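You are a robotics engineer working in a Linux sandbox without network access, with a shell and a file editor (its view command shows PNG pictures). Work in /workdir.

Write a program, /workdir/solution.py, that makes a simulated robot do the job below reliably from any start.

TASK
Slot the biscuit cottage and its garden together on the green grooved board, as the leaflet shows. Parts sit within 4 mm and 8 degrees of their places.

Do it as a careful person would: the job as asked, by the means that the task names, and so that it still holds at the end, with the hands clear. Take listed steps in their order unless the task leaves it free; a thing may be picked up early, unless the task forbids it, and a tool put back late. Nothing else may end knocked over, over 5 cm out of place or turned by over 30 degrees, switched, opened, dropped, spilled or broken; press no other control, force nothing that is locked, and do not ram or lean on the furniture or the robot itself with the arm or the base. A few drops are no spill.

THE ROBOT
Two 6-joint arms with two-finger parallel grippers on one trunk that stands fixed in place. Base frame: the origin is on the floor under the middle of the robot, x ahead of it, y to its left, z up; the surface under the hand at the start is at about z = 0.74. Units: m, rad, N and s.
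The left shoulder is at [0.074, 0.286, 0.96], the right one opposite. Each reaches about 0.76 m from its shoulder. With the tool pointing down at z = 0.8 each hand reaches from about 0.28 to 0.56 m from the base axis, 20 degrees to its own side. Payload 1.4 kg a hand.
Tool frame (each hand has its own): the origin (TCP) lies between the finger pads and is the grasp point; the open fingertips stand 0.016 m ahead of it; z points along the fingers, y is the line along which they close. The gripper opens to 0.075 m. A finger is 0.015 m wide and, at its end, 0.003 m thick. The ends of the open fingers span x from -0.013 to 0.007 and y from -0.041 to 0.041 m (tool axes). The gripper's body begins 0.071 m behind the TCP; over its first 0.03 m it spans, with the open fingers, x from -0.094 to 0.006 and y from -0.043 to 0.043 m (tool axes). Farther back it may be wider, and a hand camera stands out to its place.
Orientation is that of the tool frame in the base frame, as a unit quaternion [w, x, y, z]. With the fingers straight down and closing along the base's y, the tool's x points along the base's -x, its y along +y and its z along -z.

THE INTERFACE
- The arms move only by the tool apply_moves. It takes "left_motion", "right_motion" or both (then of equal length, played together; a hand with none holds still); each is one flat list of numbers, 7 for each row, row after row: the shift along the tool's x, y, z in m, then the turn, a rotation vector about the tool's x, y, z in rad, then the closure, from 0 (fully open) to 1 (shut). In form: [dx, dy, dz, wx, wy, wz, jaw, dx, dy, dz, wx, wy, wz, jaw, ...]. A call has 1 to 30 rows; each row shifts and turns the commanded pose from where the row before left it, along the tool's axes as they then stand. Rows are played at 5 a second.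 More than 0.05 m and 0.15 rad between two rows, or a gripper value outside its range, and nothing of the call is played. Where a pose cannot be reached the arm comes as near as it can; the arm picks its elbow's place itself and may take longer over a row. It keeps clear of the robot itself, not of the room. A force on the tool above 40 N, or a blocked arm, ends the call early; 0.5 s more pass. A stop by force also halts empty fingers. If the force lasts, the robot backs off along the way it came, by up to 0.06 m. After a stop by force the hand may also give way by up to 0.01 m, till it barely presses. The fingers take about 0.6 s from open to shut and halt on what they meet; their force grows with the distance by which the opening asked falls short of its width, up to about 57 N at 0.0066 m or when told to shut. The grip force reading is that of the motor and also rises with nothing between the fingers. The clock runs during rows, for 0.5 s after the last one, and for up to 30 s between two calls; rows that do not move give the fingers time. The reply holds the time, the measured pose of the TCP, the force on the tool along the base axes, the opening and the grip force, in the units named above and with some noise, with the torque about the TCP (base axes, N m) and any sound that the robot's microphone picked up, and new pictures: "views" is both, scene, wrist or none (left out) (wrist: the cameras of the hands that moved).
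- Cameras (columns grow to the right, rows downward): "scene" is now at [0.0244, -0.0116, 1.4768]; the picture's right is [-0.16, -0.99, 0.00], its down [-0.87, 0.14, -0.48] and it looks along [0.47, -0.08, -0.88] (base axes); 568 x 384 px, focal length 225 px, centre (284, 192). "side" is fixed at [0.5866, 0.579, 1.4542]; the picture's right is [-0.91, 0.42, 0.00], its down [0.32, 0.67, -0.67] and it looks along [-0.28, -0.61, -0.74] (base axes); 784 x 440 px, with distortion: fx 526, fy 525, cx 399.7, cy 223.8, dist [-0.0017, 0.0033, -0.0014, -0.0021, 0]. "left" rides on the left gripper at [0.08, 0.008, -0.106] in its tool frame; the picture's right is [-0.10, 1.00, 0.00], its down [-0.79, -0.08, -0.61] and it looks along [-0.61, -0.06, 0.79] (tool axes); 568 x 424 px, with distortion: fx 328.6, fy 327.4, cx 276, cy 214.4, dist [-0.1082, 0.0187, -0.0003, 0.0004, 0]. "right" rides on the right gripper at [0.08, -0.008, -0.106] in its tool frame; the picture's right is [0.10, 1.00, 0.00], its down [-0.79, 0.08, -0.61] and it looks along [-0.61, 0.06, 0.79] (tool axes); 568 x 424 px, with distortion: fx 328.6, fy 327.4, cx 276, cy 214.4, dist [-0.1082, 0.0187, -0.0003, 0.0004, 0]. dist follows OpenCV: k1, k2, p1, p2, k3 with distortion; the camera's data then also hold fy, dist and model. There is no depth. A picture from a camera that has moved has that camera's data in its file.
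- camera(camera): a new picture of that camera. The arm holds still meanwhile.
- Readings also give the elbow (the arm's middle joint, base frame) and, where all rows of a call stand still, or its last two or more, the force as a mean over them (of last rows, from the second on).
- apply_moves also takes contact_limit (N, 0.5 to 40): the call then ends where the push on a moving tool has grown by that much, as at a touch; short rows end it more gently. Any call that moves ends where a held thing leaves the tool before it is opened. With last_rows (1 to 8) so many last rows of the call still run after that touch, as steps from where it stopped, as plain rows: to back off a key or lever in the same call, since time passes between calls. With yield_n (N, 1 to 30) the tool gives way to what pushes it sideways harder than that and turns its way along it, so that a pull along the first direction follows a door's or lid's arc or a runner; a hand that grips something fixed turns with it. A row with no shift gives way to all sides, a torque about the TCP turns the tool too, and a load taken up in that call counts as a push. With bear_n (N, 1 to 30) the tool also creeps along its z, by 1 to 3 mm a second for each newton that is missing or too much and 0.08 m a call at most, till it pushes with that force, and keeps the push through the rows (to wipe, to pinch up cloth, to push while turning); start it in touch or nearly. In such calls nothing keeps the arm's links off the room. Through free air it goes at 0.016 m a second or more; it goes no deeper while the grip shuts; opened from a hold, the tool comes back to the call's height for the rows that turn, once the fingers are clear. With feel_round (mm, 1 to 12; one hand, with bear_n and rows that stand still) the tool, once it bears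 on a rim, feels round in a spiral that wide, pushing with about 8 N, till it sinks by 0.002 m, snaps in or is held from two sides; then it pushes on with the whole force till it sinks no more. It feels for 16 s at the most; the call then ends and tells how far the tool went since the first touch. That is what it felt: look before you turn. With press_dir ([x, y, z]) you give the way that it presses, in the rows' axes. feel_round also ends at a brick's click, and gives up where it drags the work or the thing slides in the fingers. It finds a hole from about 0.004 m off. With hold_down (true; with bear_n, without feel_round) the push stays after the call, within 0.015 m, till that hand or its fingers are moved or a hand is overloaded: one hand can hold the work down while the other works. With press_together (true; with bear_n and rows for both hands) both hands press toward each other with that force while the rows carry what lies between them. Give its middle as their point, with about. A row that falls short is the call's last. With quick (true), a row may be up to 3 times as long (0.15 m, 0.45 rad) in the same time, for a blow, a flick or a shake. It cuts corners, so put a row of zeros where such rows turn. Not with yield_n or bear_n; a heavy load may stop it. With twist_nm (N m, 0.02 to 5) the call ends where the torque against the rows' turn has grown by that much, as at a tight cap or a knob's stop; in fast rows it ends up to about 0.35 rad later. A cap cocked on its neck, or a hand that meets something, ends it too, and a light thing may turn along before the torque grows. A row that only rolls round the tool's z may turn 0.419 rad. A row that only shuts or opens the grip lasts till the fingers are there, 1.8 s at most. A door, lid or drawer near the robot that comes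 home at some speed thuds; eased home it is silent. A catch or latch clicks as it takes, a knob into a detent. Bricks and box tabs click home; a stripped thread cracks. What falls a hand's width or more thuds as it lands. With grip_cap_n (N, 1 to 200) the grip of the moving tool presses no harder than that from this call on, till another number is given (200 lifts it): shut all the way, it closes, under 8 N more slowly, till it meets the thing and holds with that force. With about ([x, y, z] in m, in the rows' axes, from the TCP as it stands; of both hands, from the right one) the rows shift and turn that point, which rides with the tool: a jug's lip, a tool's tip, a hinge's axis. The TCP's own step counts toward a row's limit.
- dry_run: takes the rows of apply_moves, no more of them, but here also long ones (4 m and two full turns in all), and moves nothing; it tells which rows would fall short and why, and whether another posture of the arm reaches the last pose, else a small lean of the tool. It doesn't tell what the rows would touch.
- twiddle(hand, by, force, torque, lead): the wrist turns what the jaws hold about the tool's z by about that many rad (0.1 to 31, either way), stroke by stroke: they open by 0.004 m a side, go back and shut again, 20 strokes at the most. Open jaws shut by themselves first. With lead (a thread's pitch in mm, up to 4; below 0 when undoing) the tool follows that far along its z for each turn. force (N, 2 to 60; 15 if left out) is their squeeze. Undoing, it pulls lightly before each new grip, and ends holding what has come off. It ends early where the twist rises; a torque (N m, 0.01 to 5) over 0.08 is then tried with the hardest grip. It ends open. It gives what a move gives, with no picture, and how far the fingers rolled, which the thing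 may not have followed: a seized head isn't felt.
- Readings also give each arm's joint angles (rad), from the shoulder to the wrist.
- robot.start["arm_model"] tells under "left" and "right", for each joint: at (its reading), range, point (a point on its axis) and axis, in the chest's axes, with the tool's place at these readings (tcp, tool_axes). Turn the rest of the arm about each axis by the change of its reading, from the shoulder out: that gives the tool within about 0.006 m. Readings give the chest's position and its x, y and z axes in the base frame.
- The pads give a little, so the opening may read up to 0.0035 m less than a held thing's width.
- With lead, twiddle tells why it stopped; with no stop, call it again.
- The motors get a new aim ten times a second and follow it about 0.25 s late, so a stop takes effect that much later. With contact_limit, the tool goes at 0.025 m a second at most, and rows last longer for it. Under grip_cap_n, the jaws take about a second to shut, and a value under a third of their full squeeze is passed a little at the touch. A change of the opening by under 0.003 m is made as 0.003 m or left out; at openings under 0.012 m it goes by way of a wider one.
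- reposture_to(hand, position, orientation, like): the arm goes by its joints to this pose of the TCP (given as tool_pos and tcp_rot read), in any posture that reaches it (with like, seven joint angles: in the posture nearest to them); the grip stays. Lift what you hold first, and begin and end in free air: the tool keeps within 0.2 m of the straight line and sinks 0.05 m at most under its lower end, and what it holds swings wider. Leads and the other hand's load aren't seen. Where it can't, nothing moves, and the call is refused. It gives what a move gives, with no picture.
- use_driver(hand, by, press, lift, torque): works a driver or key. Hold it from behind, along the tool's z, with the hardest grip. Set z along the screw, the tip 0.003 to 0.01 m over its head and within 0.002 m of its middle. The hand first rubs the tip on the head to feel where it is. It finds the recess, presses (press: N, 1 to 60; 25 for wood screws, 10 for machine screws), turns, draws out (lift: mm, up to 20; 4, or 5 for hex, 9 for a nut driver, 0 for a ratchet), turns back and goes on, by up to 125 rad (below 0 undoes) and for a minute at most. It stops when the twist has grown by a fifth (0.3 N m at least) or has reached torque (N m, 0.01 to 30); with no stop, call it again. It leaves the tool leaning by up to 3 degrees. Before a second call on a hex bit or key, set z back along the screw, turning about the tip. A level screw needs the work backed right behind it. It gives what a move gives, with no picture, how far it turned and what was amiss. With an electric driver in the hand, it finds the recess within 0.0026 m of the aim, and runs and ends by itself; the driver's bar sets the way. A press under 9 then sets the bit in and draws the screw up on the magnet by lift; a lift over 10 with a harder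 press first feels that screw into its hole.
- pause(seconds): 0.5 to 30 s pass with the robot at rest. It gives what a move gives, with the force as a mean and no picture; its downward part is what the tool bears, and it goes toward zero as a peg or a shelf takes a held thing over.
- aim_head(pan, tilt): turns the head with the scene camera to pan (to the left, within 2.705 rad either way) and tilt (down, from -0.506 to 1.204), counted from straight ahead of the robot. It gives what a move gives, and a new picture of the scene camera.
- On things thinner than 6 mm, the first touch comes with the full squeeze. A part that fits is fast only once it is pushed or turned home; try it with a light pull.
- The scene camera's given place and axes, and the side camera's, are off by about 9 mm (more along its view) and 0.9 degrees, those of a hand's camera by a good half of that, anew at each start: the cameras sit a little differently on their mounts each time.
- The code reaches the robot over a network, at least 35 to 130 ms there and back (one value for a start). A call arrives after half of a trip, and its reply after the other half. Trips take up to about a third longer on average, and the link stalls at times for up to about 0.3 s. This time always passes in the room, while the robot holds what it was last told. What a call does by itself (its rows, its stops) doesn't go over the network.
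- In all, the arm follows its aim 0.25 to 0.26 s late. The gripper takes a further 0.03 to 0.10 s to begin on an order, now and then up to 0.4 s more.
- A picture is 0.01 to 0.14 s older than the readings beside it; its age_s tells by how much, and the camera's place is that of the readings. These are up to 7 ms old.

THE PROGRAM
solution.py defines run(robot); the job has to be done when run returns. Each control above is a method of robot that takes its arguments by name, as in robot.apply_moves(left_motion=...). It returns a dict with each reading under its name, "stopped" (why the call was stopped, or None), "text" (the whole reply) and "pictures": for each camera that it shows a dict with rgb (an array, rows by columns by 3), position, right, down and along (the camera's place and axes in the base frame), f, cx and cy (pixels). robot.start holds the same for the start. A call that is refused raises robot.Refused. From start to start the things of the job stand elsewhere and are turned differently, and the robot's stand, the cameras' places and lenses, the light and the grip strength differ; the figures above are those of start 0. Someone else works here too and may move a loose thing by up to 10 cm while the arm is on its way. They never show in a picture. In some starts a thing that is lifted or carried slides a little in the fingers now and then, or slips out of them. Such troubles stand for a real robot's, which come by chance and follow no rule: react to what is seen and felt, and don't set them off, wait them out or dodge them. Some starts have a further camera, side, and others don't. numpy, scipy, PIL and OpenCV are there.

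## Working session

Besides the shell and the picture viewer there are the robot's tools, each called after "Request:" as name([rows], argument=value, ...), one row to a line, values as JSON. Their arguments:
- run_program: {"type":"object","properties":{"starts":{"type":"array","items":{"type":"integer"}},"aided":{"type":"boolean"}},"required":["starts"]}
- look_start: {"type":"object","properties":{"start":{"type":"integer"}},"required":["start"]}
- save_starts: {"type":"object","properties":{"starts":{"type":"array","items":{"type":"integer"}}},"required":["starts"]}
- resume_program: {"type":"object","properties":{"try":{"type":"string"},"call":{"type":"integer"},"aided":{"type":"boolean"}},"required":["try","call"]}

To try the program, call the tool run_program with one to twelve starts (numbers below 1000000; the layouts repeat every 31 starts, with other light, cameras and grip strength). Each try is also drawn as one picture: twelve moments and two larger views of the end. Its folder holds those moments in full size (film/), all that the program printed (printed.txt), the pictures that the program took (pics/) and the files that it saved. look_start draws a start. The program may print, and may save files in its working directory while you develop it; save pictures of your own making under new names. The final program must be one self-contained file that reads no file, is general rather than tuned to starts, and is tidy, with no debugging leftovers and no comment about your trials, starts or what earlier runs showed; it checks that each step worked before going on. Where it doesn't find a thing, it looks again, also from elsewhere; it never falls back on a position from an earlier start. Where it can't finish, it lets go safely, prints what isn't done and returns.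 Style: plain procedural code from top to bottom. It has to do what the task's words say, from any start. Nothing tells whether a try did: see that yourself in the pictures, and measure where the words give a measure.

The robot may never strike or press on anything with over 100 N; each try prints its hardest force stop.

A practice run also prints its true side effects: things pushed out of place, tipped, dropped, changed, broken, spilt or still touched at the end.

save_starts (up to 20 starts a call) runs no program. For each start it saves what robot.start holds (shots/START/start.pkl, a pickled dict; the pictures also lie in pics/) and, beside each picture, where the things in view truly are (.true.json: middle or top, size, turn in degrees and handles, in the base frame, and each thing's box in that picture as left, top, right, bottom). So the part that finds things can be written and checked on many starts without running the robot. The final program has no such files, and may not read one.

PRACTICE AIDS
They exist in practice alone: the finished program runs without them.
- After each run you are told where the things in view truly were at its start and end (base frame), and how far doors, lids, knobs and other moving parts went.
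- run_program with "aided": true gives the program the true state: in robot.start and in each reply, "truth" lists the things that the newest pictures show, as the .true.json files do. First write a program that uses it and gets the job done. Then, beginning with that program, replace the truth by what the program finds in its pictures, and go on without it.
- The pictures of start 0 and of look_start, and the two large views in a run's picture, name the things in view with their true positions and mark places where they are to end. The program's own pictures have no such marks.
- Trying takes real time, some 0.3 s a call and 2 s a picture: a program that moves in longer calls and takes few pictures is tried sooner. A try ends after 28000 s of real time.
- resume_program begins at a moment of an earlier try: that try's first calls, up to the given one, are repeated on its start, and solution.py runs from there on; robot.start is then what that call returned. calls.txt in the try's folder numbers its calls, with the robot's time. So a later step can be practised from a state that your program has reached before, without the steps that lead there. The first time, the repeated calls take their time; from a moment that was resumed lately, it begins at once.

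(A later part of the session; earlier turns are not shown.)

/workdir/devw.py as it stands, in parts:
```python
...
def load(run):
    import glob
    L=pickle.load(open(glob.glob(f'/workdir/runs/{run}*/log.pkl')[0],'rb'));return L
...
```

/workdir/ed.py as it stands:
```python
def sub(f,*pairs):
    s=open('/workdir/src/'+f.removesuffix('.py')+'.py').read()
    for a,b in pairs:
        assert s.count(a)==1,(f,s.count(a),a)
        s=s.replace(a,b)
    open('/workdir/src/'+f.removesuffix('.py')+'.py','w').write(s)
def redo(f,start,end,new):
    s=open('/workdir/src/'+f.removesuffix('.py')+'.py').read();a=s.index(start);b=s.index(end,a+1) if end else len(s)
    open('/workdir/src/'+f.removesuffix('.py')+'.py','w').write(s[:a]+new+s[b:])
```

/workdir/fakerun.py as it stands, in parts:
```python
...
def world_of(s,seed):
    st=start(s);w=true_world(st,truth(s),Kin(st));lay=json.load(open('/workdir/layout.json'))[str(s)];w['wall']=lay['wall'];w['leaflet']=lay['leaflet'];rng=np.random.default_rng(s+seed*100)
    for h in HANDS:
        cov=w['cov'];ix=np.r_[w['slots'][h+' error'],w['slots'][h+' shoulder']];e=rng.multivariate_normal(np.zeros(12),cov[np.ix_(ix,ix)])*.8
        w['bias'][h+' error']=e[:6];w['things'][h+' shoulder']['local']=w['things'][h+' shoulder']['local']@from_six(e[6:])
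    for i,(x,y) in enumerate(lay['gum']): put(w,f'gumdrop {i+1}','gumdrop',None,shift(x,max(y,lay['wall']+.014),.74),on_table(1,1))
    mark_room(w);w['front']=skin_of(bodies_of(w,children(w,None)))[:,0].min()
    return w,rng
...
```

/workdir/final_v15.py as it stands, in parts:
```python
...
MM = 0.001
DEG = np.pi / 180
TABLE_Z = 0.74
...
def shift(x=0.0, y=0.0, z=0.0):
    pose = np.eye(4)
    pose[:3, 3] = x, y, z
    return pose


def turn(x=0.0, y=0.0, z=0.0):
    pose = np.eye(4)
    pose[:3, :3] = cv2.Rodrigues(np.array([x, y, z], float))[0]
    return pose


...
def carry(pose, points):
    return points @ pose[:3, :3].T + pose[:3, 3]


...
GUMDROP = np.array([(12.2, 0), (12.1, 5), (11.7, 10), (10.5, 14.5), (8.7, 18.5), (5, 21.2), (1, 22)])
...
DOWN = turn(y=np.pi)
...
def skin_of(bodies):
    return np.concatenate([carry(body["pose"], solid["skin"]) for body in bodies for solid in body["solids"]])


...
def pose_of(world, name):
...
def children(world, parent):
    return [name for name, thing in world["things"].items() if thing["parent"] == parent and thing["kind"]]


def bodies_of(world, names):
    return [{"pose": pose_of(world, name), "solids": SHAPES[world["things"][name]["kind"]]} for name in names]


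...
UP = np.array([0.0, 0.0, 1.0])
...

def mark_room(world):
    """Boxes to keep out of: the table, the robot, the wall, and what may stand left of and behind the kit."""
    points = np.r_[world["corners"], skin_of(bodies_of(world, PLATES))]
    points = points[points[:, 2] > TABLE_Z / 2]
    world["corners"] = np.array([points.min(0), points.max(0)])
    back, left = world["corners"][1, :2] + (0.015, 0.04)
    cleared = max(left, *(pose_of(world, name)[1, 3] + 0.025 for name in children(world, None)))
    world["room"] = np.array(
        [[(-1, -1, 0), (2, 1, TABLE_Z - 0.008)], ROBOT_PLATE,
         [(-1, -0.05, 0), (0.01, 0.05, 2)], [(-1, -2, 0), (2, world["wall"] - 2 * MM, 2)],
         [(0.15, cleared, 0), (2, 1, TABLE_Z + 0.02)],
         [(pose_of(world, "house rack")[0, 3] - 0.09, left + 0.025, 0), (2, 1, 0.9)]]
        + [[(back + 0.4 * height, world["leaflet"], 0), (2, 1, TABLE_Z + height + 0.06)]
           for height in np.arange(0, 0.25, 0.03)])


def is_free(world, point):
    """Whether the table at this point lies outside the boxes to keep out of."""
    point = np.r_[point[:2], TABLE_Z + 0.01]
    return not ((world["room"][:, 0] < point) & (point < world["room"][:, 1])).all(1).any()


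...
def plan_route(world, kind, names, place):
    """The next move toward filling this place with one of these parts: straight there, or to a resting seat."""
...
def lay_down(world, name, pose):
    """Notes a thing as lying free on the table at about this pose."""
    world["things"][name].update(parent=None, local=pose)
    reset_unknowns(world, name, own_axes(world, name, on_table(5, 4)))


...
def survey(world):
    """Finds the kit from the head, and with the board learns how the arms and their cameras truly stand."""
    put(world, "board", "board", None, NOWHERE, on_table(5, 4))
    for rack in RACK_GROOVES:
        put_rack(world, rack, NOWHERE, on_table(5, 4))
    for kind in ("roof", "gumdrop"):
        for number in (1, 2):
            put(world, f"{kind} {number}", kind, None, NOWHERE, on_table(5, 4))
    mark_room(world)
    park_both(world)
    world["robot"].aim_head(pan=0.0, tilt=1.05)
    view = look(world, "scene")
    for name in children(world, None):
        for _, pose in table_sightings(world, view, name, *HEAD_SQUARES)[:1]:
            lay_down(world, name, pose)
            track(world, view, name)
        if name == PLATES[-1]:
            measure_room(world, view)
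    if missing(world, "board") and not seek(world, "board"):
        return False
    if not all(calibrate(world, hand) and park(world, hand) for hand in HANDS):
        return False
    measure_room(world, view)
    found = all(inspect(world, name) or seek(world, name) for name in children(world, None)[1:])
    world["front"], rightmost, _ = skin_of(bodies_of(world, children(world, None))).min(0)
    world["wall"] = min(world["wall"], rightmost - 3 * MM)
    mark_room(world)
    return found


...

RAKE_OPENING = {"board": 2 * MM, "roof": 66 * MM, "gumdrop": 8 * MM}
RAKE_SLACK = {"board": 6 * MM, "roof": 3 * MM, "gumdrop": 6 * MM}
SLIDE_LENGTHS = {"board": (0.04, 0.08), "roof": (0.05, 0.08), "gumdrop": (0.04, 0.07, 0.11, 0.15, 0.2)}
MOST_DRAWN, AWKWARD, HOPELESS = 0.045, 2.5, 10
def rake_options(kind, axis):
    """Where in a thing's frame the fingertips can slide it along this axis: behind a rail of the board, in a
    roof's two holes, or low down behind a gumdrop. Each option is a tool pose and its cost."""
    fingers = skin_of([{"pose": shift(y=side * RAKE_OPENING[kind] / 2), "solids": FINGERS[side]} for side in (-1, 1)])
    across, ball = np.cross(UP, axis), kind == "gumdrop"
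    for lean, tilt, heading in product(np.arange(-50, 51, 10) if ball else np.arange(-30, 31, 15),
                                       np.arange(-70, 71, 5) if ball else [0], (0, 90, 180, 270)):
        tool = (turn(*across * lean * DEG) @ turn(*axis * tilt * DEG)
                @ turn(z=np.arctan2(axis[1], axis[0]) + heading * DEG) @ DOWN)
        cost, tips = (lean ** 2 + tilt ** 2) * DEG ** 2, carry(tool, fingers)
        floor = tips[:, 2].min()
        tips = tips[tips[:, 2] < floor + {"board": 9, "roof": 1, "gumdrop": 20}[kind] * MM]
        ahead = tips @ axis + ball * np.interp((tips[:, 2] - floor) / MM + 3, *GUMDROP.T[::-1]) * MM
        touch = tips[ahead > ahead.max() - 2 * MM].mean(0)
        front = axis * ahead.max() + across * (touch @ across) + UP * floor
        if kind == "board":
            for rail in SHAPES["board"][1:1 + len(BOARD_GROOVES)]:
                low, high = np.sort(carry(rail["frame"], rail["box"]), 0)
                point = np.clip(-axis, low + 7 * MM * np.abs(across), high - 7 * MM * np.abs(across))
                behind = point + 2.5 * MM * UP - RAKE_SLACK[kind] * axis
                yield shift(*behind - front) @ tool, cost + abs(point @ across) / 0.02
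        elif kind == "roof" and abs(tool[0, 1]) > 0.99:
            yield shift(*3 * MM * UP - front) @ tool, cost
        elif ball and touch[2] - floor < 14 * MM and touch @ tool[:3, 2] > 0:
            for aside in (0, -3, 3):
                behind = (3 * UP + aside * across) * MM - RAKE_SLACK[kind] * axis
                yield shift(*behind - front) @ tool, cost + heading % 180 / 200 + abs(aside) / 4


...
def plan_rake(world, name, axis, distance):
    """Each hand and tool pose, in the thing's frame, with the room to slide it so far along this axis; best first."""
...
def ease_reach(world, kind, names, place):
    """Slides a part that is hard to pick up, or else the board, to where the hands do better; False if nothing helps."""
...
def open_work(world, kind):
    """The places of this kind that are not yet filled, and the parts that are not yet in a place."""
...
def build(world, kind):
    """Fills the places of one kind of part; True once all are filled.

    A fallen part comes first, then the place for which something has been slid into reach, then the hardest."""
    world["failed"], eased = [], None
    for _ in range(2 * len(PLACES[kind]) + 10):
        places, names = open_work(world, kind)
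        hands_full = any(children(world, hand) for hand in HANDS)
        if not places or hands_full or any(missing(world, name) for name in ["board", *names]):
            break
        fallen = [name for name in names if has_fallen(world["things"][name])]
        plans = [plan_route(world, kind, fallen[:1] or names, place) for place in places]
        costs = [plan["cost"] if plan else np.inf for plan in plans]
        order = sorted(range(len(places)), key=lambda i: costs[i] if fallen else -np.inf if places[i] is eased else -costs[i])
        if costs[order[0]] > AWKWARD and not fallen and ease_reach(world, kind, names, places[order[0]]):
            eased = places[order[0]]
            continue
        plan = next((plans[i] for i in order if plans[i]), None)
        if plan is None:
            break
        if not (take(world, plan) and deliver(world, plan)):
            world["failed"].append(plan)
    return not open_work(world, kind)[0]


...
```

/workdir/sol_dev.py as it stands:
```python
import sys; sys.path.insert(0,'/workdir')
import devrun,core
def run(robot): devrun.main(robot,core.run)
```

View /workdir/v/o2.png

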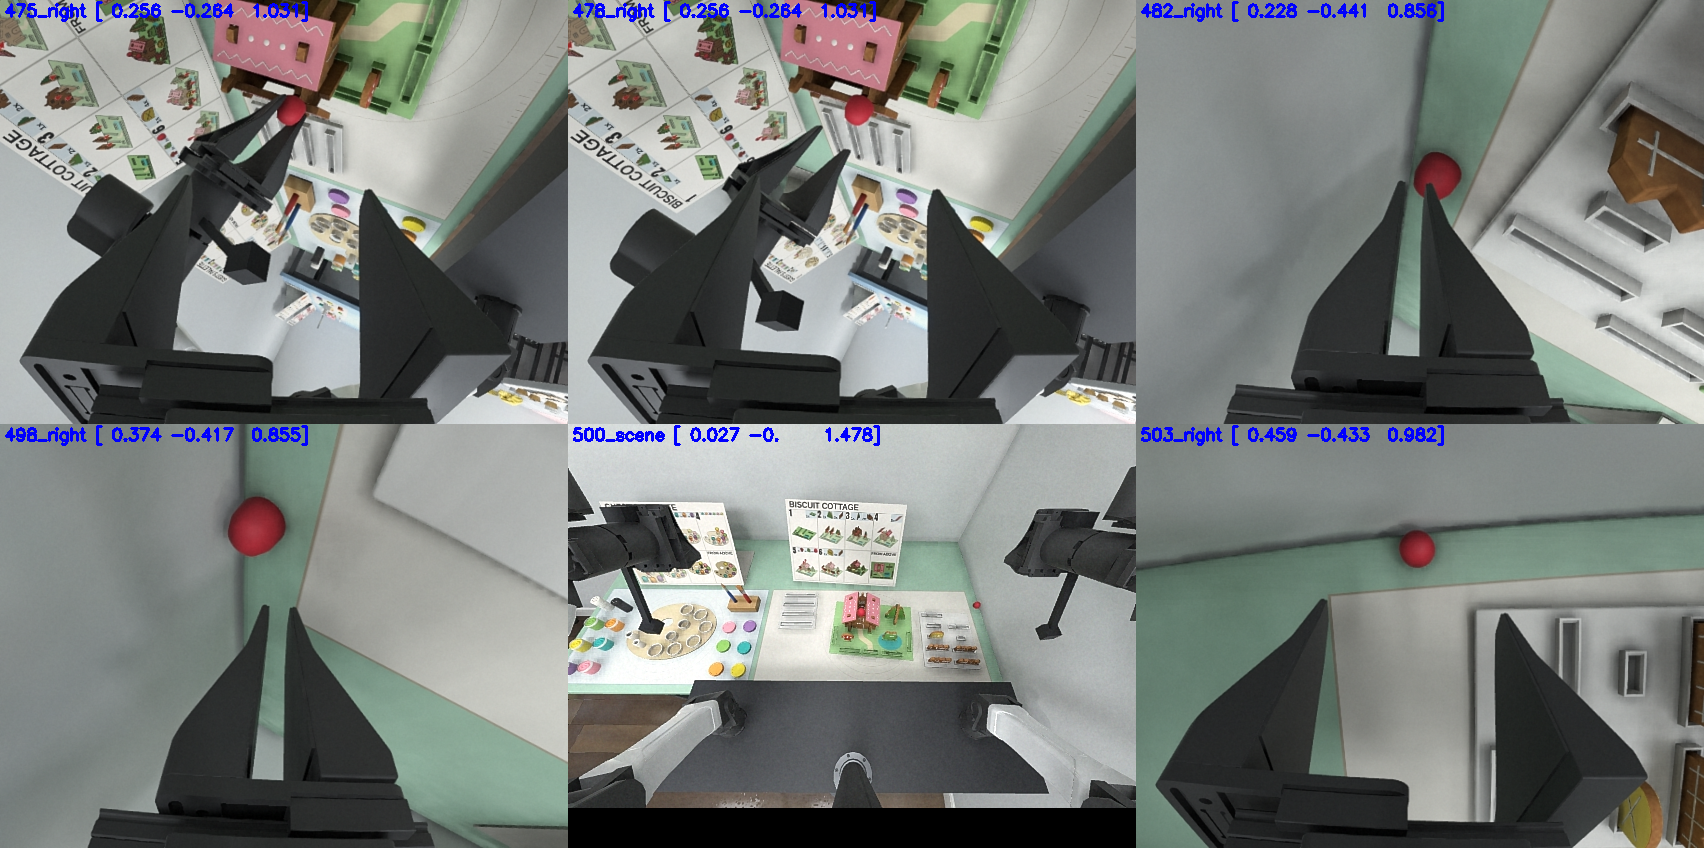

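```bash
cd /workdir && python3 - <<'EOF'
import json,cv2,numpy as np,glob
L=json.load(open('layout.json'))
for k,v in L.items():
    g=[(x,y,round((y-v['wall'])*1e3)) for x,y in v['gum'] if y-v['wall']<0.06]
    if g: print(k,v['wall'],g)
fs=sorted(glob.glob('runs/077_start183/pics/*.png'),key=lambda f:int(f.split('/')[-1].split('_')[0]))[-6:]
T=[]
for f in fs:
    im=cv2.imread(f);im=cv2.copyMakeBorder(im,0,424-im.shape[0],0,0,0);cv2.putText(im,f.split('/')[-1],(4,16),0,.55,(255,0,0),2);T.append(cv2.resize(im,None,fx=.7,fy=.7))
cv2.imwrite('v/o2.png',np.vstack([np.hstack(T[:3]),np.hstack(T[3:])]))
EOF
for r in runs/0[4-7]*; do grep -H -A0 -E "RAKE gumdrop|raked .* gumdrop" $r/dev.txt 2>/dev/null | sed 's/runs.//;s/.dev.txt//;s/  */ /g;s/\[-*0\. -*0\. -*0\.[0-9]*\]//' | cut -c1-120; done; cat res.py; cat devrun.py | head -70
```

```text
2 -0.445 [(0.49, -0.4, 45)]
3 -0.445 [(0.459, -0.406, 39)]
10 -0.445 [(0.677, -0.388, 57)]
11 -0.495 [(0.47, -0.475, 20)]
12 -0.495 [(0.58, -0.477, 18)]
13 -0.495 [(0.348, -0.447, 48)]
20 -0.495 [(0.488, -0.454, 41)]
21 -0.495 [(0.378, -0.481, 14)]
22 -0.445 [(0.346, -0.404, 41)]
25 -0.495 [(0.53, -0.462, 33)]
26 -0.445 [(0.47, -0.422, 23)]
28 -0.545 [(0.62, -0.51, 35)]
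30 -0.495 [(0.373, -0.457, 38)]
053_start105: 927 RAKE gumdrop 1 [ 569.3 -470.4 740. ] [ 0. 0. -0.7] way [-0.98 0.17] 150.0 call 477
--
053_start105: 964 raked True gumdrop 1 [ 414.7 -446. 740. ] [ 0. 0. -0.5]
053_start113: 897 RAKE gumdrop 1 [ 493.8 -477.6 740. ] [0. 0. 8.8] way [-1. 0.] 200.0 call 451
--
053_start113: 916 raked False gumdrop 1 [ 493.8 -477.6 740. ] [0. 0. 8.8]
053_start113: 916 RAKE gumdrop 1 [ 493.8 -477.6 740. ] [0. 0. 8.8] way [-0.98 0.17] 70.0 call 452
--
053_start113: 947 raked True gumdrop 1 [ 420.7 -466.1 740. ] [0. 0. 9.8]
055_start119:1080 RAKE gumdrop 1 [ 471.7 -433.2 740. ] [0. 0. 9.9] way [-1. -0.] 200.0 call 465
--
055_start119:1125 raked True gumdrop 1 [ 268.1 -433. 740. ] [0. 0. 6.7]
055_start122: 978 RAKE gumdrop 2 [ 759.7 -251.2 740. ] [ 0. 0. -0.] way [-0.5 0.87] 70.0 call 454
--
055_start122:1005 raked True gumdrop 2 [ 756.4 -328.8 740. ] [0. 0. 5.]
055_start122:1049 RAKE gumdrop 2 [ 756.4 -328.8 740. ] [0. 0. 5.] way [-0.5 -0.87] 40.0 call 462
--
055_start122:1080 raked True gumdrop 2 [ 746.1 -361.4 740. ] [0. 0. 4.3]
058_start127:1000 RAKE gumdrop 1 [ 522.7 -421.4 740. ] [0. 0. 7.8] way [0.91 0.42] 40.0 call 449
--
058_start127:1004 raked False gumdrop 1 [ 522.7 -421.4 740. ] [0. 0. 7.8]
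058_start127:1004 RAKE gumdrop 1 [ 522.7 -421.4 740. ] [0. 0. 7.8] way [0.97 0.26] 70.0 call 449
--
058_start127:1006 raked False gumdrop 1 [ 522.7 -421.4 740. ] [0. 0. 7.8]
058_start127:1006 RAKE gumdrop 1 [ 522.7 -421.4 740. ] [0. 0. 7.8] way [0.94 0.34] 40.0 call 449
--
058_start127:1009 raked False gumdrop 1 [ 522.7 -421.4 740. ] [0. 0. 7.8]
058_start127:1009 RAKE gumdrop 1 [ 522.7 -421.4 740. ] [0. 0. 7.8] way [0.98 0.17] 70.0 call 449
--
058_start127:1011 raked False gumdrop 1 [ 522.7 -421.4 740. ] [0. 0. 7.8]
058_start127:1011 RAKE gumdrop 1 [ 522.7 -421.4 740. ] [0. 0. 7.8] way [0.97 0.26] 40.0 call 449
--
058_start127:1013 raked False gumdrop 1 [ 522.7 -421.4 740. ] [0. 0. 7.8]
--
058_start127:1110 RAKE gumdrop 1 [ 522.7 -421.4 740. ] [0. 0. 7.8] way [0.91 0.42] 40.0 call 449
--
058_start127:1113 raked False gumdrop 1 [ 522.7 -421.4 740. ] [0. 0. 7.8]
058_start127:1113 RAKE gumdrop 1 [ 522.7 -421.4 740. ] [0. 0. 7.8] way [0.97 0.26] 70.0 call 449
--
058_start127:1114 raked False gumdrop 1 [ 522.7 -421.4 740. ] [0. 0. 7.8]
058_start127:1114 RAKE gumdrop 1 [ 522.7 -421.4 740. ] [0. 0. 7.8] way [0.94 0.34] 40.0 call 449
--
058_start127:1117 raked False gumdrop 1 [ 522.7 -421.4 740. ] [0. 0. 7.8]
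058_start127:1117 RAKE gumdrop 1 [ 522.7 -421.4 740. ] [0. 0. 7.8] way [0.98 0.17] 70.0 call 449
--
058_start127:1119 raked False gumdrop 1 [ 522.7 -421.4 740. ] [0. 0. 7.8]
058_start127:1119 RAKE gumdrop 1 [ 522.7 -421.4 740. ] [0. 0. 7.8] way [0.97 0.26] 40.0 call 449
--
058_start127:1121 raked False gumdrop 1 [ 522.7 -421.4 740. ] [0. 0. 7.8]
--
058_start127:1224 RAKE gumdrop 1 [ 522.7 -421.4 740. ] [0. 0. 7.8] way [0.91 0.42] 40.0 call 449
--
058_start127:1226 raked False gumdrop 1 [ 522.7 -421.4 740. ] [0. 0. 7.8]
058_start127:1226 RAKE gumdrop 1 [ 522.7 -421.4 740. ] [0. 0. 7.8] way [0.97 0.26] 70.0 call 449
--
058_start127:1228 raked False gumdrop 1 [ 522.7 -421.4 740. ] [0. 0. 7.8]
058_start127:1228 RAKE gumdrop 1 [ 522.7 -421.4 740. ] [0. 0. 7.8] way [0.94 0.34] 40.0 call 449
--
058_start127:1230 raked False gumdrop 1 [ 522.7 -421.4 740. ] [0. 0. 7.8]
058_start127:1230 RAKE gumdrop 1 [ 522.7 -421.4 740. ] [0. 0. 7.8] way [-1. 0.] 150.0 call 449
--
058_start127:1233 raked False gumdrop 1 [ 522.7 -421.4 740. ] [0. 0. 7.8]
058_start127:1233 RAKE gumdrop 1 [ 522.7 -421.4 740. ] [0. 0. 7.8] way [0.98 0.17] 70.0 call 449
--
058_start127:1234 raked False gumdrop 1 [ 522.7 -421.4 740. ] [0. 0. 7.8]
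058_start127:1234 RAKE gumdrop 1 [ 522.7 -421.4 740. ] [0. 0. 7.8] way [0.97 0.26] 40.0 call 449
--
058_start127:1237 raked False gumdrop 1 [ 522.7 -421.4 740. ] [0. 0. 7.8]
--
058_start127:1329 RAKE gumdrop 1 [ 522.7 -421.4 740. ] [0. 0. 7.8] way [0.91 0.42] 40.0 call 449
--
058_start127:1332 raked False gumdrop 1 [ 522.7 -421.4 740. ] [0. 0. 7.8]
058_start127:1332 RAKE gumdrop 1 [ 522.7 -421.4 740. ] [0. 0. 7.8] way [0.97 0.26] 70.0 call 449
--
058_start127:1334 raked False gumdrop 1 [ 522.7 -421.4 740. ] [0. 0. 7.8]
058_start127:1334 RAKE gumdrop 1 [ 522.7 -421.4 740. ] [0. 0. 7.8] way [0.94 0.34] 40.0 call 449
--
058_start127:1336 raked False gumdrop 1 [ 522.7 -421.4 740. ] [0. 0. 7.8]
058_start127:1336 RAKE gumdrop 1 [ 522.7 -421.4 740. ] [0. 0. 7.8] way [-1. 0.] 150.0 call 449
--
058_start127:1339 raked False gumdrop 1 [ 522.7 -421.4 740. ] [0. 0. 7.8]
058_start127:1339 RAKE gumdrop 1 [ 522.7 -421.4 740. ] [0. 0. 7.8] way [0.98 0.17] 70.0 call 449
--
058_start127:1341 raked False gumdrop 1 [ 522.7 -421.4 740. ] [0. 0. 7.8]
058_start127:1341 RAKE gumdrop 1 [ 522.7 -421.4 740. ] [0. 0. 7.8] way [0.97 0.26] 40.0 call 449
--
058_start127:1343 raked False gumdrop 1 [ 522.7 -421.4 740. ] [0. 0. 7.8]
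--
058_start127:1435 RAKE gumdrop 1 [ 522.7 -421.4 740. ] [0. 0. 7.8] way [0.91 0.42] 40.0 call 449
--
058_start127:1437 raked False gumdrop 1 [ 522.7 -421.4 740. ] [0. 0. 7.8]
058_start127:1437 RAKE gumdrop 1 [ 522.7 -421.4 740. ] [0. 0. 7.8] way [0.97 0.26] 70.0 call 449
--
058_start127:1439 raked False gumdrop 1 [ 522.7 -421.4 740. ] [0. 0. 7.8]
058_start127:1439 RAKE gumdrop 1 [ 522.7 -421.4 740. ] [0. 0. 7.8] way [0.94 0.34] 40.0 call 449
--
058_start127:1442 raked False gumdrop 1 [ 522.7 -421.4 740. ] [0. 0. 7.8]
058_start127:1442 RAKE gumdrop 1 [ 522.7 -421.4 740. ] [0. 0. 7.8] way [-1. 0.] 150.0 call 449
--
058_start127:1444 raked False gumdrop 1 [ 522.7 -421.4 740. ] [0. 0. 7.8]
058_start127:1444 RAKE gumdrop 1 [ 522.7 -421.4 740. ] [0. 0. 7.8] way [0.97 0.26] 40.0 call 449
--
058_start127:1446 raked False gumdrop 1 [ 522.7 -421.4 740. ] [0. 0. 7.8]
058_start127:1446 RAKE gumdrop 1 [ 522.7 -421.4 740. ] [0. 0. 7.8] way [-1. 0.09] 110.0 call 449
--
058_start127:1448 raked False gumdrop 1 [ 522.7 -421.4 740. ] [0. 0. 7.8]
058_start127:1448 RAKE gumdrop 1 [ 522.7 -421.4 740. ] [0. 0. 7.8] way [0.98 0.17] 70.0 call 449
--
058_start127:1450 raked False gumdrop 1 [ 522.7 -421.4 740. ] [0. 0. 7.8]
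--
058_start127:1529 RAKE gumdrop 1 [ 522.7 -421.4 740. ] [0. 0. 7.8] way [0.91 0.42] 40.0 call 449
--
058_start127:1531 raked False gumdrop 1 [ 522.7 -421.4 740. ] [0. 0. 7.8]
058_start127:1531 RAKE gumdrop 1 [ 522.7 -421.4 740. ] [0. 0. 7.8] way [0.97 0.26] 70.0 call 449
--
058_start127:1532 raked False gumdrop 1 [ 522.7 -421.4 740. ] [0. 0. 7.8]
058_start127:1532 RAKE gumdrop 1 [ 522.7 -421.4 740. ] [0. 0. 7.8] way [0.94 0.34] 40.0 call 449
--
058_start127:1535 raked False gumdrop 1 [ 522.7 -421.4 740. ] [0. 0. 7.8]
058_start127:1535 RAKE gumdrop 1 [ 522.7 -421.4 740. ] [0. 0. 7.8] way [-1. 0.] 150.0 call 449
--
058_start127:1537 raked False gumdrop 1 [ 522.7 -421.4 740. ] [0. 0. 7.8]
058_start127:1537 RAKE gumdrop 1 [ 522.7 -421.4 740. ] [0. 0. 7.8] way [0.97 0.26] 40.0 call 449
--
058_start127:1539 raked False gumdrop 1 [ 522.7 -421.4 740. ] [0. 0. 7.8]
058_start127:1539 RAKE gumdrop 1 [ 522.7 -421.4 740. ] [0. 0. 7.8] way [-1. 0.09] 110.0 call 449
--
058_start127:1540 raked False gumdrop 1 [ 522.7 -421.4 740. ] [0. 0. 7.8]
058_start127:1540 RAKE gumdrop 1 [ 522.7 -421.4 740. ] [0. 0. 7.8] way [0.98 0.17] 70.0 call 449
--
058_start127:1542 raked False gumdrop 1 [ 522.7 -421.4 740. ] [0. 0. 7.8]
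--
058_start127:1612 RAKE gumdrop 1 [ 522.7 -421.4 740. ] [0. 0. 7.8] way [0.91 0.42] 40.0 call 449
--
058_start127:1613 raked False gumdrop 1 [ 522.7 -421.4 740. ] [0. 0. 7.8]
058_start127:1613 RAKE gumdrop 1 [ 522.7 -421.4 740. ] [0. 0. 7.8] way [0.97 0.26] 70.0 call 449
--
058_start127:1615 raked False gumdrop 1 [ 522.7 -421.4 740. ] [0. 0. 7.8]
058_start127:1615 RAKE gumdrop 1 [ 522.7 -421.4 740. ] [0. 0. 7.8] way [0.94 0.34] 40.0 call 449
--
058_start127:1617 raked False gumdrop 1 [ 522.7 -421.4 740. ] [0. 0. 7.8]
058_start127:1617 RAKE gumdrop 1 [ 522.7 -421.4 740. ] [0. 0. 7.8] way [-1. 0.] 150.0 call 449
--
058_start127:1619 raked False gumdrop 1 [ 522.7 -421.4 740. ] [0. 0. 7.8]
058_start127:1619 RAKE gumdrop 1 [ 522.7 -421.4 740. ] [0. 0. 7.8] way [0.97 0.26] 40.0 call 449
--
058_start127:1621 raked False gumdrop 1 [ 522.7 -421.4 740. ] [0. 0. 7.8]
058_start127:1621 RAKE gumdrop 1 [ 522.7 -421.4 740. ] [0. 0. 7.8] way [-1. 0.09] 110.0 call 449
--
058_start127:1622 raked False gumdrop 1 [ 522.7 -421.4 740. ] [0. 0. 7.8]
058_start127:1622 RAKE gumdrop 1 [ 522.7 -421.4 740. ] [0. 0. 7.8] way [0.98 0.17] 70.0 call 449
--
058_start127:1624 raked False gumdrop 1 [ 522.7 -421.4 740. ] [0. 0. 7.8]
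--
058_start127:1691 RAKE gumdrop 1 [ 522.7 -421.4 740. ] [0. 0. 7.8] way [0.91 0.42] 40.0 call 449
--
058_start127:1693 raked False gumdrop 1 [ 522.7 -421.4 740. ] [0. 0. 7.8]
058_start127:1693 RAKE gumdrop 1 [ 522.7 -421.4 740. ] [0. 0. 7.8] way [0.97 0.26] 70.0 call 449
--
058_start127:1694 raked False gumdrop 1 [ 522.7 -421.4 740. ] [0. 0. 7.8]
058_start127:1694 RAKE gumdrop 1 [ 522.7 -421.4 740. ] [0. 0. 7.8] way [0.94 0.34] 40.0 call 449
--
058_start127:1697 raked False gumdrop 1 [ 522.7 -421.4 740. ] [0. 0. 7.8]
058_start127:1697 RAKE gumdrop 1 [ 522.7 -421.4 740. ] [0. 0. 7.8] way [-1. 0.] 150.0 call 449
--
058_start127:1698 raked False gumdrop 1 [ 522.7 -421.4 740. ] [0. 0. 7.8]
058_start127:1698 RAKE gumdrop 1 [ 522.7 -421.4 740. ] [0. 0. 7.8] way [0.97 0.26] 40.0 call 449
--
058_start127:1700 raked False gumdrop 1 [ 522.7 -421.4 740. ] [0. 0. 7.8]
058_start127:1700 RAKE gumdrop 1 [ 522.7 -421.4 740. ] [0. 0. 7.8] way [-1. 0.09] 110.0 call 449
--
058_start127:1702 raked False gumdrop 1 [ 522.7 -421.4 740. ] [0. 0. 7.8]
058_start127:1702 RAKE gumdrop 1 [ 522.7 -421.4 740. ] [0. 0. 7.8] way [0.98 0.17] 70.0 call 449
--
058_start127:1703 raked False gumdrop 1 [ 522.7 -421.4 740. ] [0. 0. 7.8]
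--
058_start127:1769 RAKE gumdrop 1 [ 522.7 -421.4 740. ] [0. 0. 7.8] way [0.91 0.42] 40.0 call 449
--
058_start127:1771 raked False gumdrop 1 [ 522.7 -421.4 740. ] [0. 0. 7.8]
058_start127:1771 RAKE gumdrop 1 [ 522.7 -421.4 740. ] [0. 0. 7.8] way [0.97 0.26] 70.0 call 449
--
058_start127:1773 raked False gumdrop 1 [ 522.7 -421.4 740. ] [0. 0. 7.8]
058_start127:1773 RAKE gumdrop 1 [ 522.7 -421.4 740. ] [0. 0. 7.8] way [0.94 0.34] 40.0 call 449
--
058_start127:1775 raked False gumdrop 1 [ 522.7 -421.4 740. ] [0. 0. 7.8]
058_start127:1775 RAKE gumdrop 1 [ 522.7 -421.4 740. ] [0. 0. 7.8] way [-1. 0.] 150.0 call 449
--
058_start127:1777 raked False gumdrop 1 [ 522.7 -421.4 740. ] [0. 0. 7.8]
058_start127:1777 RAKE gumdrop 1 [ 522.7 -421.4 740. ] [0. 0. 7.8] way [0.97 0.26] 40.0 call 449
--
058_start127:1778 raked False gumdrop 1 [ 522.7 -421.4 740. ] [0. 0. 7.8]
058_start127:1778 RAKE gumdrop 1 [ 522.7 -421.4 740. ] [0. 0. 7.8] way [-1. 0.09] 110.0 call 449
--
058_start127:1780 raked False gumdrop 1 [ 522.7 -421.4 740. ] [0. 0. 7.8]
058_start127:1780 RAKE gumdrop 1 [ 522.7 -421.4 740. ] [0. 0. 7.8] way [0.98 0.17] 70.0 call 449
--
058_start127:1781 raked False gumdrop 1 [ 522.7 -421.4 740. ] [0. 0. 7.8]
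--
058_start127:1850 RAKE gumdrop 1 [ 522.7 -421.4 740. ] [0. 0. 7.8] way [0.91 0.42] 40.0 call 449
--
058_start127:1852 raked False gumdrop 1 [ 522.7 -421.4 740. ] [0. 0. 7.8]
058_start127:1852 RAKE gumdrop 1 [ 522.7 -421.4 740. ] [0. 0. 7.8] way [0.97 0.26] 70.0 call 449
--
058_start127:1853 raked False gumdrop 1 [ 522.7 -421.4 740. ] [0. 0. 7.8]
058_start127:1853 RAKE gumdrop 1 [ 522.7 -421.4 740. ] [0. 0. 7.8] way [0.94 0.34] 40.0 call 449
--
058_start127:1856 raked False gumdrop 1 [ 522.7 -421.4 740. ] [0. 0. 7.8]
058_start127:1856 RAKE gumdrop 1 [ 522.7 -421.4 740. ] [0. 0. 7.8] way [-1. 0.] 150.0 call 449
--
058_start127:1858 raked False gumdrop 1 [ 522.7 -421.4 740. ] [0. 0. 7.8]
058_start127:1858 RAKE gumdrop 1 [ 522.7 -421.4 740. ] [0. 0. 7.8] way [0.97 0.26] 40.0 call 449
--
058_start127:1860 raked False gumdrop 1 [ 522.7 -421.4 740. ] [0. 0. 7.8]
058_start127:1860 RAKE gumdrop 1 [ 522.7 -421.4 740. ] [0. 0. 7.8] way [-1. 0.09] 110.0 call 449
--
058_start127:1861 raked False gumdrop 1 [ 522.7 -421.4 740. ] [0. 0. 7.8]
058_start127:1861 RAKE gumdrop 1 [ 522.7 -421.4 740. ] [0. 0. 7.8] way [0.98 0.17] 70.0 call 449
--
058_start127:1863 raked False gumdrop 1 [ 522.7 -421.4 740. ] [0. 0. 7.8]
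--
058_start127:1946 RAKE gumdrop 1 [ 522.7 -421.4 740. ] [0. 0. 7.8] way [0.91 0.42] 40.0 call 449
--
058_start127:1948 raked False gumdrop 1 [ 522.7 -421.4 740. ] [0. 0. 7.8]
058_start127:1948 RAKE gumdrop 1 [ 522.7 -421.4 740. ] [0. 0. 7.8] way [0.97 0.26] 70.0 call 449
--
058_start127:1950 raked False gumdrop 1 [ 522.7 -421.4 740. ] [0. 0. 7.8]
058_start127:1950 RAKE gumdrop 1 [ 522.7 -421.4 740. ] [0. 0. 7.8] way [0.94 0.34] 40.0 call 449
--
058_start127:1952 raked False gumdrop 1 [ 522.7 -421.4 740. ] [0. 0. 7.8]
058_start127:1952 RAKE gumdrop 1 [ 522.7 -421.4 740. ] [0. 0. 7.8] way [-1. 0.] 150.0 call 449
--
058_start127:1955 raked False gumdrop 1 [ 522.7 -421.4 740. ] [0. 0. 7.8]
058_start127:1955 RAKE gumdrop 1 [ 522.7 -421.4 740. ] [0. 0. 7.8] way [0.97 0.26] 40.0 call 449
--
058_start127:1957 raked False gumdrop 1 [ 522.7 -421.4 740. ] [0. 0. 7.8]
058_start127:1957 RAKE gumdrop 1 [ 522.7 -421.4 740. ] [0. 0. 7.8] way [-1. 0.09] 110.0 call 449
--
058_start127:1958 raked False gumdrop 1 [ 522.7 -421.4 740. ] [0. 0. 7.8]
058_start127:1958 RAKE gumdrop 1 [ 522.7 -421.4 740. ] [0. 0. 7.8] way [0.98 0.17] 70.0 call 449
--
058_start127:1960 raked False gumdrop 1 [ 522.7 -421.4 740. ] [0. 0. 7.8]
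060_start136:1718 RAKE gumdrop 1 [ 566.7 -482.7 740. ]  way [-1. 0.09] 150.0 call 872
--
060_start136:1748 raked True gumdrop 1 [ 414.1 -469. 740. ] [ 0. 0. -0.]
066_start144: 954 RAKE gumdrop 1 [ 490.6 -481.3 740. ] [ 0. 0. -0.] way [-1. 0.] 150.0 call 466
--
066_start144: 990 raked True gumdrop 1 [ 337.7 -481.2 740. ] [ 0. 0. -0.]
066_start145:1030 RAKE gumdrop 1 [ 381.1 -471.2 740. ]  way [0.98 0.17] 150.0 call 518
--
066_start145:1076 raked True gumdrop 1 [ 468.9 -431.2 740. ] 
066_start146: 877 RAKE gumdrop 1 [ 337.4 -421.9 740. ]  way [-0.98 0.17] 70.0 call 430
--
066_start146: 919 raked True gumdrop 1 [ 267.2 -410.3 740. ] 
072_start150:1320 RAKE gumdrop 1 [ 471. -426.2 740. ]  way [-1. 0.] 150.0 call 496
--
072_start150:1367 raked True gumdrop 1 [ 319.9 -427.4 740. ] 
072_start153:1022 RAKE gumdrop 2 [ 760. -273.6 740. ]  way [-0.42 0.91] 70.0 call 441
--
072_start153:1056 raked True gumdrop 2 [ 731.5 -208.2 740. ] [ 0. -0. -0.]
073_start150:1279 RAKE gumdrop 1 [ 470.2 -427.1 740. ]  way [-1. 0.] 150.0 call 576
--
073_start150:1333 raked True gumdrop 1 [ 316.5 -427. 740. ] [ 0. 0. -0.]
076_start167:1211 RAKE gumdrop 1 [ 573.9 -487.2 740. ]  way [-0.98 0.17] 110.0 call 485
--
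076_start167:1257 raked True gumdrop 1 [ 462.1 -466.7 740. ] 
076_start175: 929 RAKE gumdrop 1 [ 477. -473.6 740. ]  way [-1. 0.09] 200.0 call 423
--
076_start175: 977 raked True gumdrop 1 [ 276.8 -457. 740. ] 
import sys
open('/workdir/solution.py','w').write(f'''import sys; sys.path.insert(0,'/workdir')
import devrun,core
from core import *
def body(robot):
    w,kind=devrun.restore(robot,'{sys.argv[1]}',{sys.argv[2]})
    for k in ORDER[ORDER.index(kind):][:{sys.argv[3]}]:
        if not core.build(w,k): break
def run(robot): devrun.main(robot,body)
''')
"""dev wrapper: logs world snapshots at each picture, and prints what the helpers do"""
import sys,time,copy,pickle
import core
from core import *
LOG=[];T0=time.time()
def say(*a): print('%4d'%(time.time()-T0),*a,flush=True)
def snap(w): return copy.deepcopy({k:(v.astype('f8') if k=='cov' else v) for k,v in w.items() if k not in('robot','reading','lens')})|{'reading':{k:v for k,v in w['reading'].items() if k not in('pictures','arm_model')}}
def f(x,k=1e3,n=1): return np.round(np.asarray(x,float)*k,n)
def six(x): return '%s %s'%(f(x[:3]),f(x[3:],1/DEG))
class Spy:
    def __init__(s,r): s.r=r;s.start=r.start;s.Refused=r.Refused;s.n=0;s.truth=None
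    def __getattr__(s,k):
        def call(**a):
            r=getattr(s.r,k)(**a);s.n+=1;s.last=r
            if r.get('truth'): s.truth=r['truth']
            ex=[l for l in r['text'].split('\n') if 'sound' in l or 'reach' in l or 'leant' in l or 'clear of' in l]
            if r.get('stopped') or ex: say('  !! call',s.n,k,r.get('stopped'),ex)
            return r
        return call
def wrap(name,after):
    g=getattr(core,name)
    def h(*a,**k):
        r=g(*a,**k);after(r,*a,**k);return r
    setattr(core,name,h)
def _look(v,w,c):
    pic=dict(w['robot'].last['pictures'][c]);pic['rgb']=cv2.imencode('.png',pic['rgb'])[1]
    LOG.append({'world':snap(w),'camera':c,'pic':pic,'call':w['robot'].n,'truth':w['robot'].truth});v['no']=len(LOG)-1
wrap('look',_look)
_track=core.track
def track_(w,v,name,*a,**k):
    b=inv(pose_of(w,v['camera']))@pose_of(w,name);l=w['things'][name]['local'].copy();r=_track(w,v,name,*a,**k)
    say('   pic',v.get('no'),v['camera'][:5],name,None if r is None else round(r,2),'rel',f(np.linalg.norm(to_six(inv(b)@inv(pose_of(w,v['camera']))@pose_of(w,name))[:3])),'own',six(to_six(inv(l)@w['things'][name]['local'])),true_off(w,name) if w['things'][name]['parent'] in('board',*HANDS) else '')
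    if 'no' in v: LOG[v['no']]['after']=snap(w)
    return r
core.track=track_
wrap('travel',lambda r,w,h,*a,**k:say('  travel',h,r,f(pose_of(w,h)[:3,3],1,3),'lead',six(core.lead_of(w,h)),'call',w['robot'].n))
def main(robot,body):
    out=sys.stdout;sys.stdout=open('dev.txt','w',buffering=1)
    try: body(Spy(robot))
    except Exception:
        import traceback;traceback.print_exc(file=sys.stdout);traceback.print_exc(file=out)
    finally:
        pickle.dump(LOG,open('log.pkl','wb'));pickle.dump(STEPS,open('steps.pkl','wb'));sys.stdout=out
        pickle.dump([x for h in HANDS for x in [e for e in LOG if e['camera']==h][:1]],open('lens.pkl','wb'))
def desc(p):
    T=p['grip']['tool'];return '%s %s %s%+d at %s tilt %d cost %.1f to %s %s'%(p['pick']['name'],p['hand'],'face' if p['grip']['width']<.012 else 'edge',round(np.degrees(np.arctan2(T[2,0],-T[2,2]))),f(T[:3,3],n=0),round(to_six(p['place']['tilt'])[3]/DEG),p['cost'],p['place']['parent'],f(p['place']['local'][:2,3],n=0))
_take=core.take
def take_(w,p):
    say('TAKE',desc(p),'call',w['robot'].n);r=_take(w,p);say(' took',r,w['reading'][p['hand']+'_grip_width'],w['reading'][p['hand']+'_gripper_force'],'call',w['robot'].n);return r
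core.take=take_
def _set(r,w,h,g,n,seat):
    k=w['things'][n]['kind'];say(' set',r,n,'misfit',f(min(dev_misfit(w,n,q) for q in PLACES[k]),1),'pre',' '.join(TR),'call',w['robot'].n,'t',w['reading']['t']);TR.clear()
_seek=core.seek
def seek_(w,n):
    b=pose_of(w,n)[:3,3];say('SEEK',n,f(b,n=0),'call',w['robot'].n);r=_seek(w,n);say(' sought',r,n,f(pose_of(w,n)[:3,3],n=0));return r
core.seek=seek_
_rake=core.rake
def rake_(w,n,t,d):
    say('RAKE',n,six(to_six(pose_of(w,n))),'way',f(pose_of(w,n)[:2,:3]@t,1,2),f(d),'call',w['robot'].n);r=_rake(w,n,t,d);say(' raked',r,n,six(to_six(pose_of(w,n))));return r
core.rake=rake_
wrap('table_sightings',lambda r,w,v,n,*a:say('   sight',n,[(round(float(s),2),*f(p[:2,3],n=0).tolist()) for s,p in r]))
wrap('set_in',_set)
_off=core.offset_from;TR=[]
def off_(w,n,t,way):
    r=_off(w,n,t,way);h=w['things'][n]['parent'];e='%.1f/%.1f/%.0f'%(r[0]*1e3,r[1]*1e3,-(pose_of(w,h)[:3,:3]@core.lead_of(w,h)[:3])@way*1e3)
    if not TR or TR[-1]!=e: TR.append(e)
    return r
core.offset_from=off_
def _low(r,*a): say('  lower',r,' '.join(TR));TR.clear()
wrap('lower',_low)
```

View /workdir/v/o2.png

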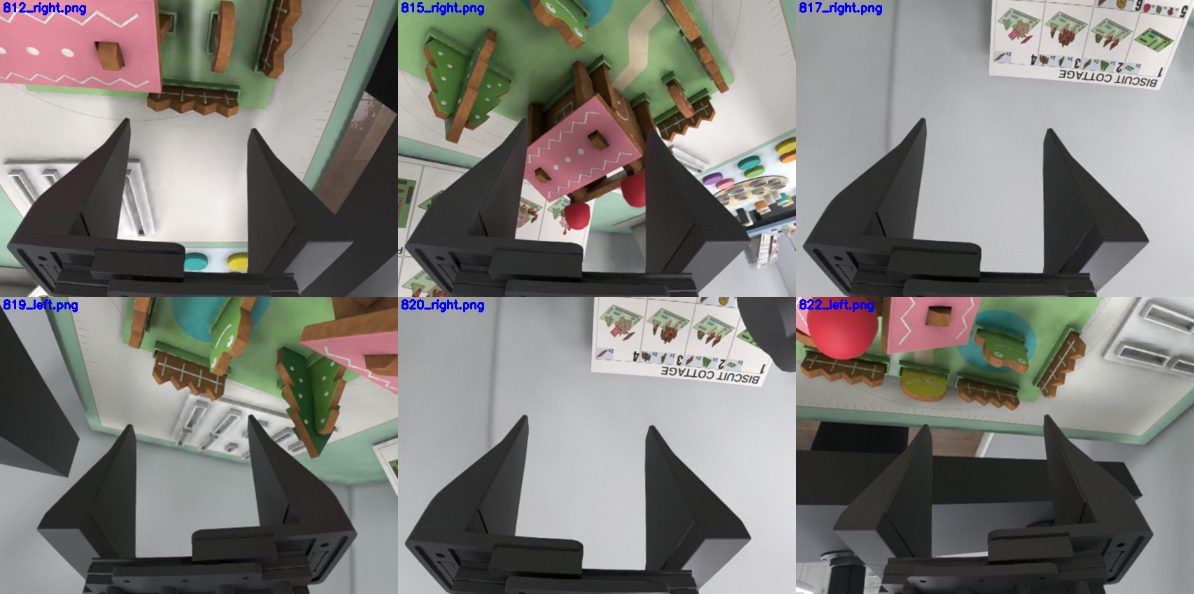

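```bash
cd /workdir && python3 - <<'EOF'
from ed import *
sub('j_job',
('''"gumdrop": 8 * MM}
RAKE_SLACK''','''"gumdrop": 11 * MM}
RAKE_SLACK'''),
('''roof's two holes, or low down behind a gumdrop. Each option is a tool pose and its cost."""''',
 '''roof's two holes, or low down behind a gumdrop, best side by side so that it cannot slip past them.

    Each option is a tool pose and its cost."""'''),
('''    for lean, tilt, heading in product(np.arange(-50, 51, 10) if ball else np.arange(-30, 31, 15),
                                       np.arange(-70, 71, 5) if ball else [0], (0, 90, 180, 270)):
        tool = (turn(*across * lean * DEG) @ turn(*axis * tilt * DEG)
                @ turn(z=np.arctan2(axis[1], axis[0]) + heading * DEG) @ DOWN)
        cost, tips = (lean ** 2 + tilt ** 2) * DEG ** 2, carry(tool, fingers)
        floor = tips[:, 2].min()
        tips = tips[tips[:, 2] < floor + {"board": 9, "roof": 1, "gumdrop": 20}[kind] * MM]
        ahead = tips @ axis + ball * np.interp((tips[:, 2] - floor) / MM + 3, *GUMDROP.T[::-1]) * MM
        touch = tips[ahead > ahead.max() - 2 * MM].mean(0)
        front = axis * ahead.max() + across * (touch @ across) + UP * floor
''','''    for lean, tilt, heading in product(np.arange(-50, 51, 10) if ball else np.arange(-30, 31, 15),
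                                       np.arange(-70, 71, 5) if ball else [0],
                                       (0, 90, 180, 270, *(-20, 20, 160, 200) * ball)):
        tool = (turn(*axis * tilt * DEG) @ turn(*across * lean * DEG)
                @ turn(z=np.arctan2(axis[1], axis[0]) + heading * DEG) @ DOWN)
        cost, tips = (lean ** 2 + tilt ** 2) * DEG ** 2, carry(tool, fingers)
        floor = tips[:, 2].min()
        tips = tips[tips[:, 2] < floor + {"board": 9, "roof": 1, "gumdrop": 20}[kind] * MM]
        ahead = tips @ axis + ball * np.interp((tips[:, 2] - floor) / MM + 3, *GUMDROP.T[::-1]) * MM
        touch = tips[ahead > ahead.max() - 2 * MM].mean(0)
        middle = touch - tool[:3, 1] * (touch @ tool[:3, 1]) * ball * (heading % 180 != 90)
        front = axis * ahead.max() + across * (middle @ across) + UP * floor
'''),
('''cost + heading % 180 / 200 + abs(aside) / 4''','''cost + np.sqrt(abs(tool[:3, 1] @ axis)) + abs(aside) / 4'''))
sub('i_look',('''    world["front"], rightmost, _ = skin_of(bodies_of(world, children(world, None))).min(0)
    world["wall"] = min(world["wall"], rightmost - 3 * MM)
    mark_room(world)
    return found''','''    mark_room(world)
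    world["front"] = skin_of(bodies_of(world, children(world, None)))[:, 0].min()
    return found'''))
sub('g_plan',('''def is_free(world, point):''','''def mind_wall(world):
    """The wall was only seen from afar: it is taken to lie a little beyond whatever is on the table."""
    beyond = skin_of(bodies_of(world, children(world, None)))[:, 1].min() - 3 * MM
    if beyond < world["wall"]:
        world["wall"] = beyond
        mark_room(world)


def is_free(world, point):'''))
sub('k_run',('''        fallen = [name for name in names if has_fallen''','''        mind_wall(world)
        fallen = [name for name in names if has_fallen'''))
EOF
cat > /tmp/r7.py <<'EOF'
import sys; sys.path.insert(0,'/workdir')
import core
from core import *
import pickle,time,copy
def fake_rake(w,n,axis,d):
    h,t=next(plan_rake(w,n,axis,d));P=pose_of(w,n);print(' rake',(P[:2,:3]@axis).round(2),d,h[0],'z',(P@t)[:3,2].round(2),'y.ax %.2f'%abs(t[:3,1]@axis),end=';',flush=True);lay_down(w,n,P@shift(*axis*d));return True
core.rake=fake_rake
for run,xs in eval(sys.argv[1]):
  S=pickle.load(open(f'/workdir/runs/{run}/steps.pkl','rb'));G=[s['world'] for s in S if s['kind']=='gumdrop'];w0=G[min(1,len(G)-1)]
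  for x in xs:
    w=copy.deepcopy(w0);places,names=open_work(w,'gumdrop');n=min(names,key=lambda n:pose_of(w,n)[1,3]);t=time.time()
    if x: lay_down(w,n,shift(x,w['wall']+.0122,TABLE_Z))
    print(run,x,end=':')
    for i in range(4):
        mind_wall(w)
        p=plan_route(w,'gumdrop',[n],places[0]);print(' plan',p and '%.1f%s'%(p['cost'],'r'*p['grip']['rough']),end=';',flush=True)
        if p and p['cost']<=AWKWARD or not ease_reach(w,'gumdrop',[n],places[0]): break
    print(' %ds'%(time.time()-t),flush=True)
EOF
(timeout 570 python3 /tmp/r7.py "[('076_start167',(0,.45,.3))]" > /tmp/o1.txt 2>&1 & timeout 570 python3 /tmp/r7.py "[('066_start145',(0,.38,.53))]" > /tmp/o2.txt 2>&1; wait; cat /tmp/o1.txt /tmp/o2.txt)
```

```text
076_start167 0: plan 0.8; 1s
076_start167 0.45: plan None; rake [-0.97  0.26] 0.11 r z [-0.11 -0.41 -0.91] y.ax 0.34; plan 0.6; 110s
076_start167 0.3: plan 1.8; 0s
066_start145 0: plan 0.0; 0s
066_start145 0.38: plan None; rake [0.97 0.26] 0.15 r z [ 0.3  -0.43 -0.85] y.ax 0.34; plan 0.2; 64s
066_start145 0.53: plan 1.7; 0s
```

```bash
cd /workdir && cp sol_dev.py solution.py
```

```text
(no output)
```

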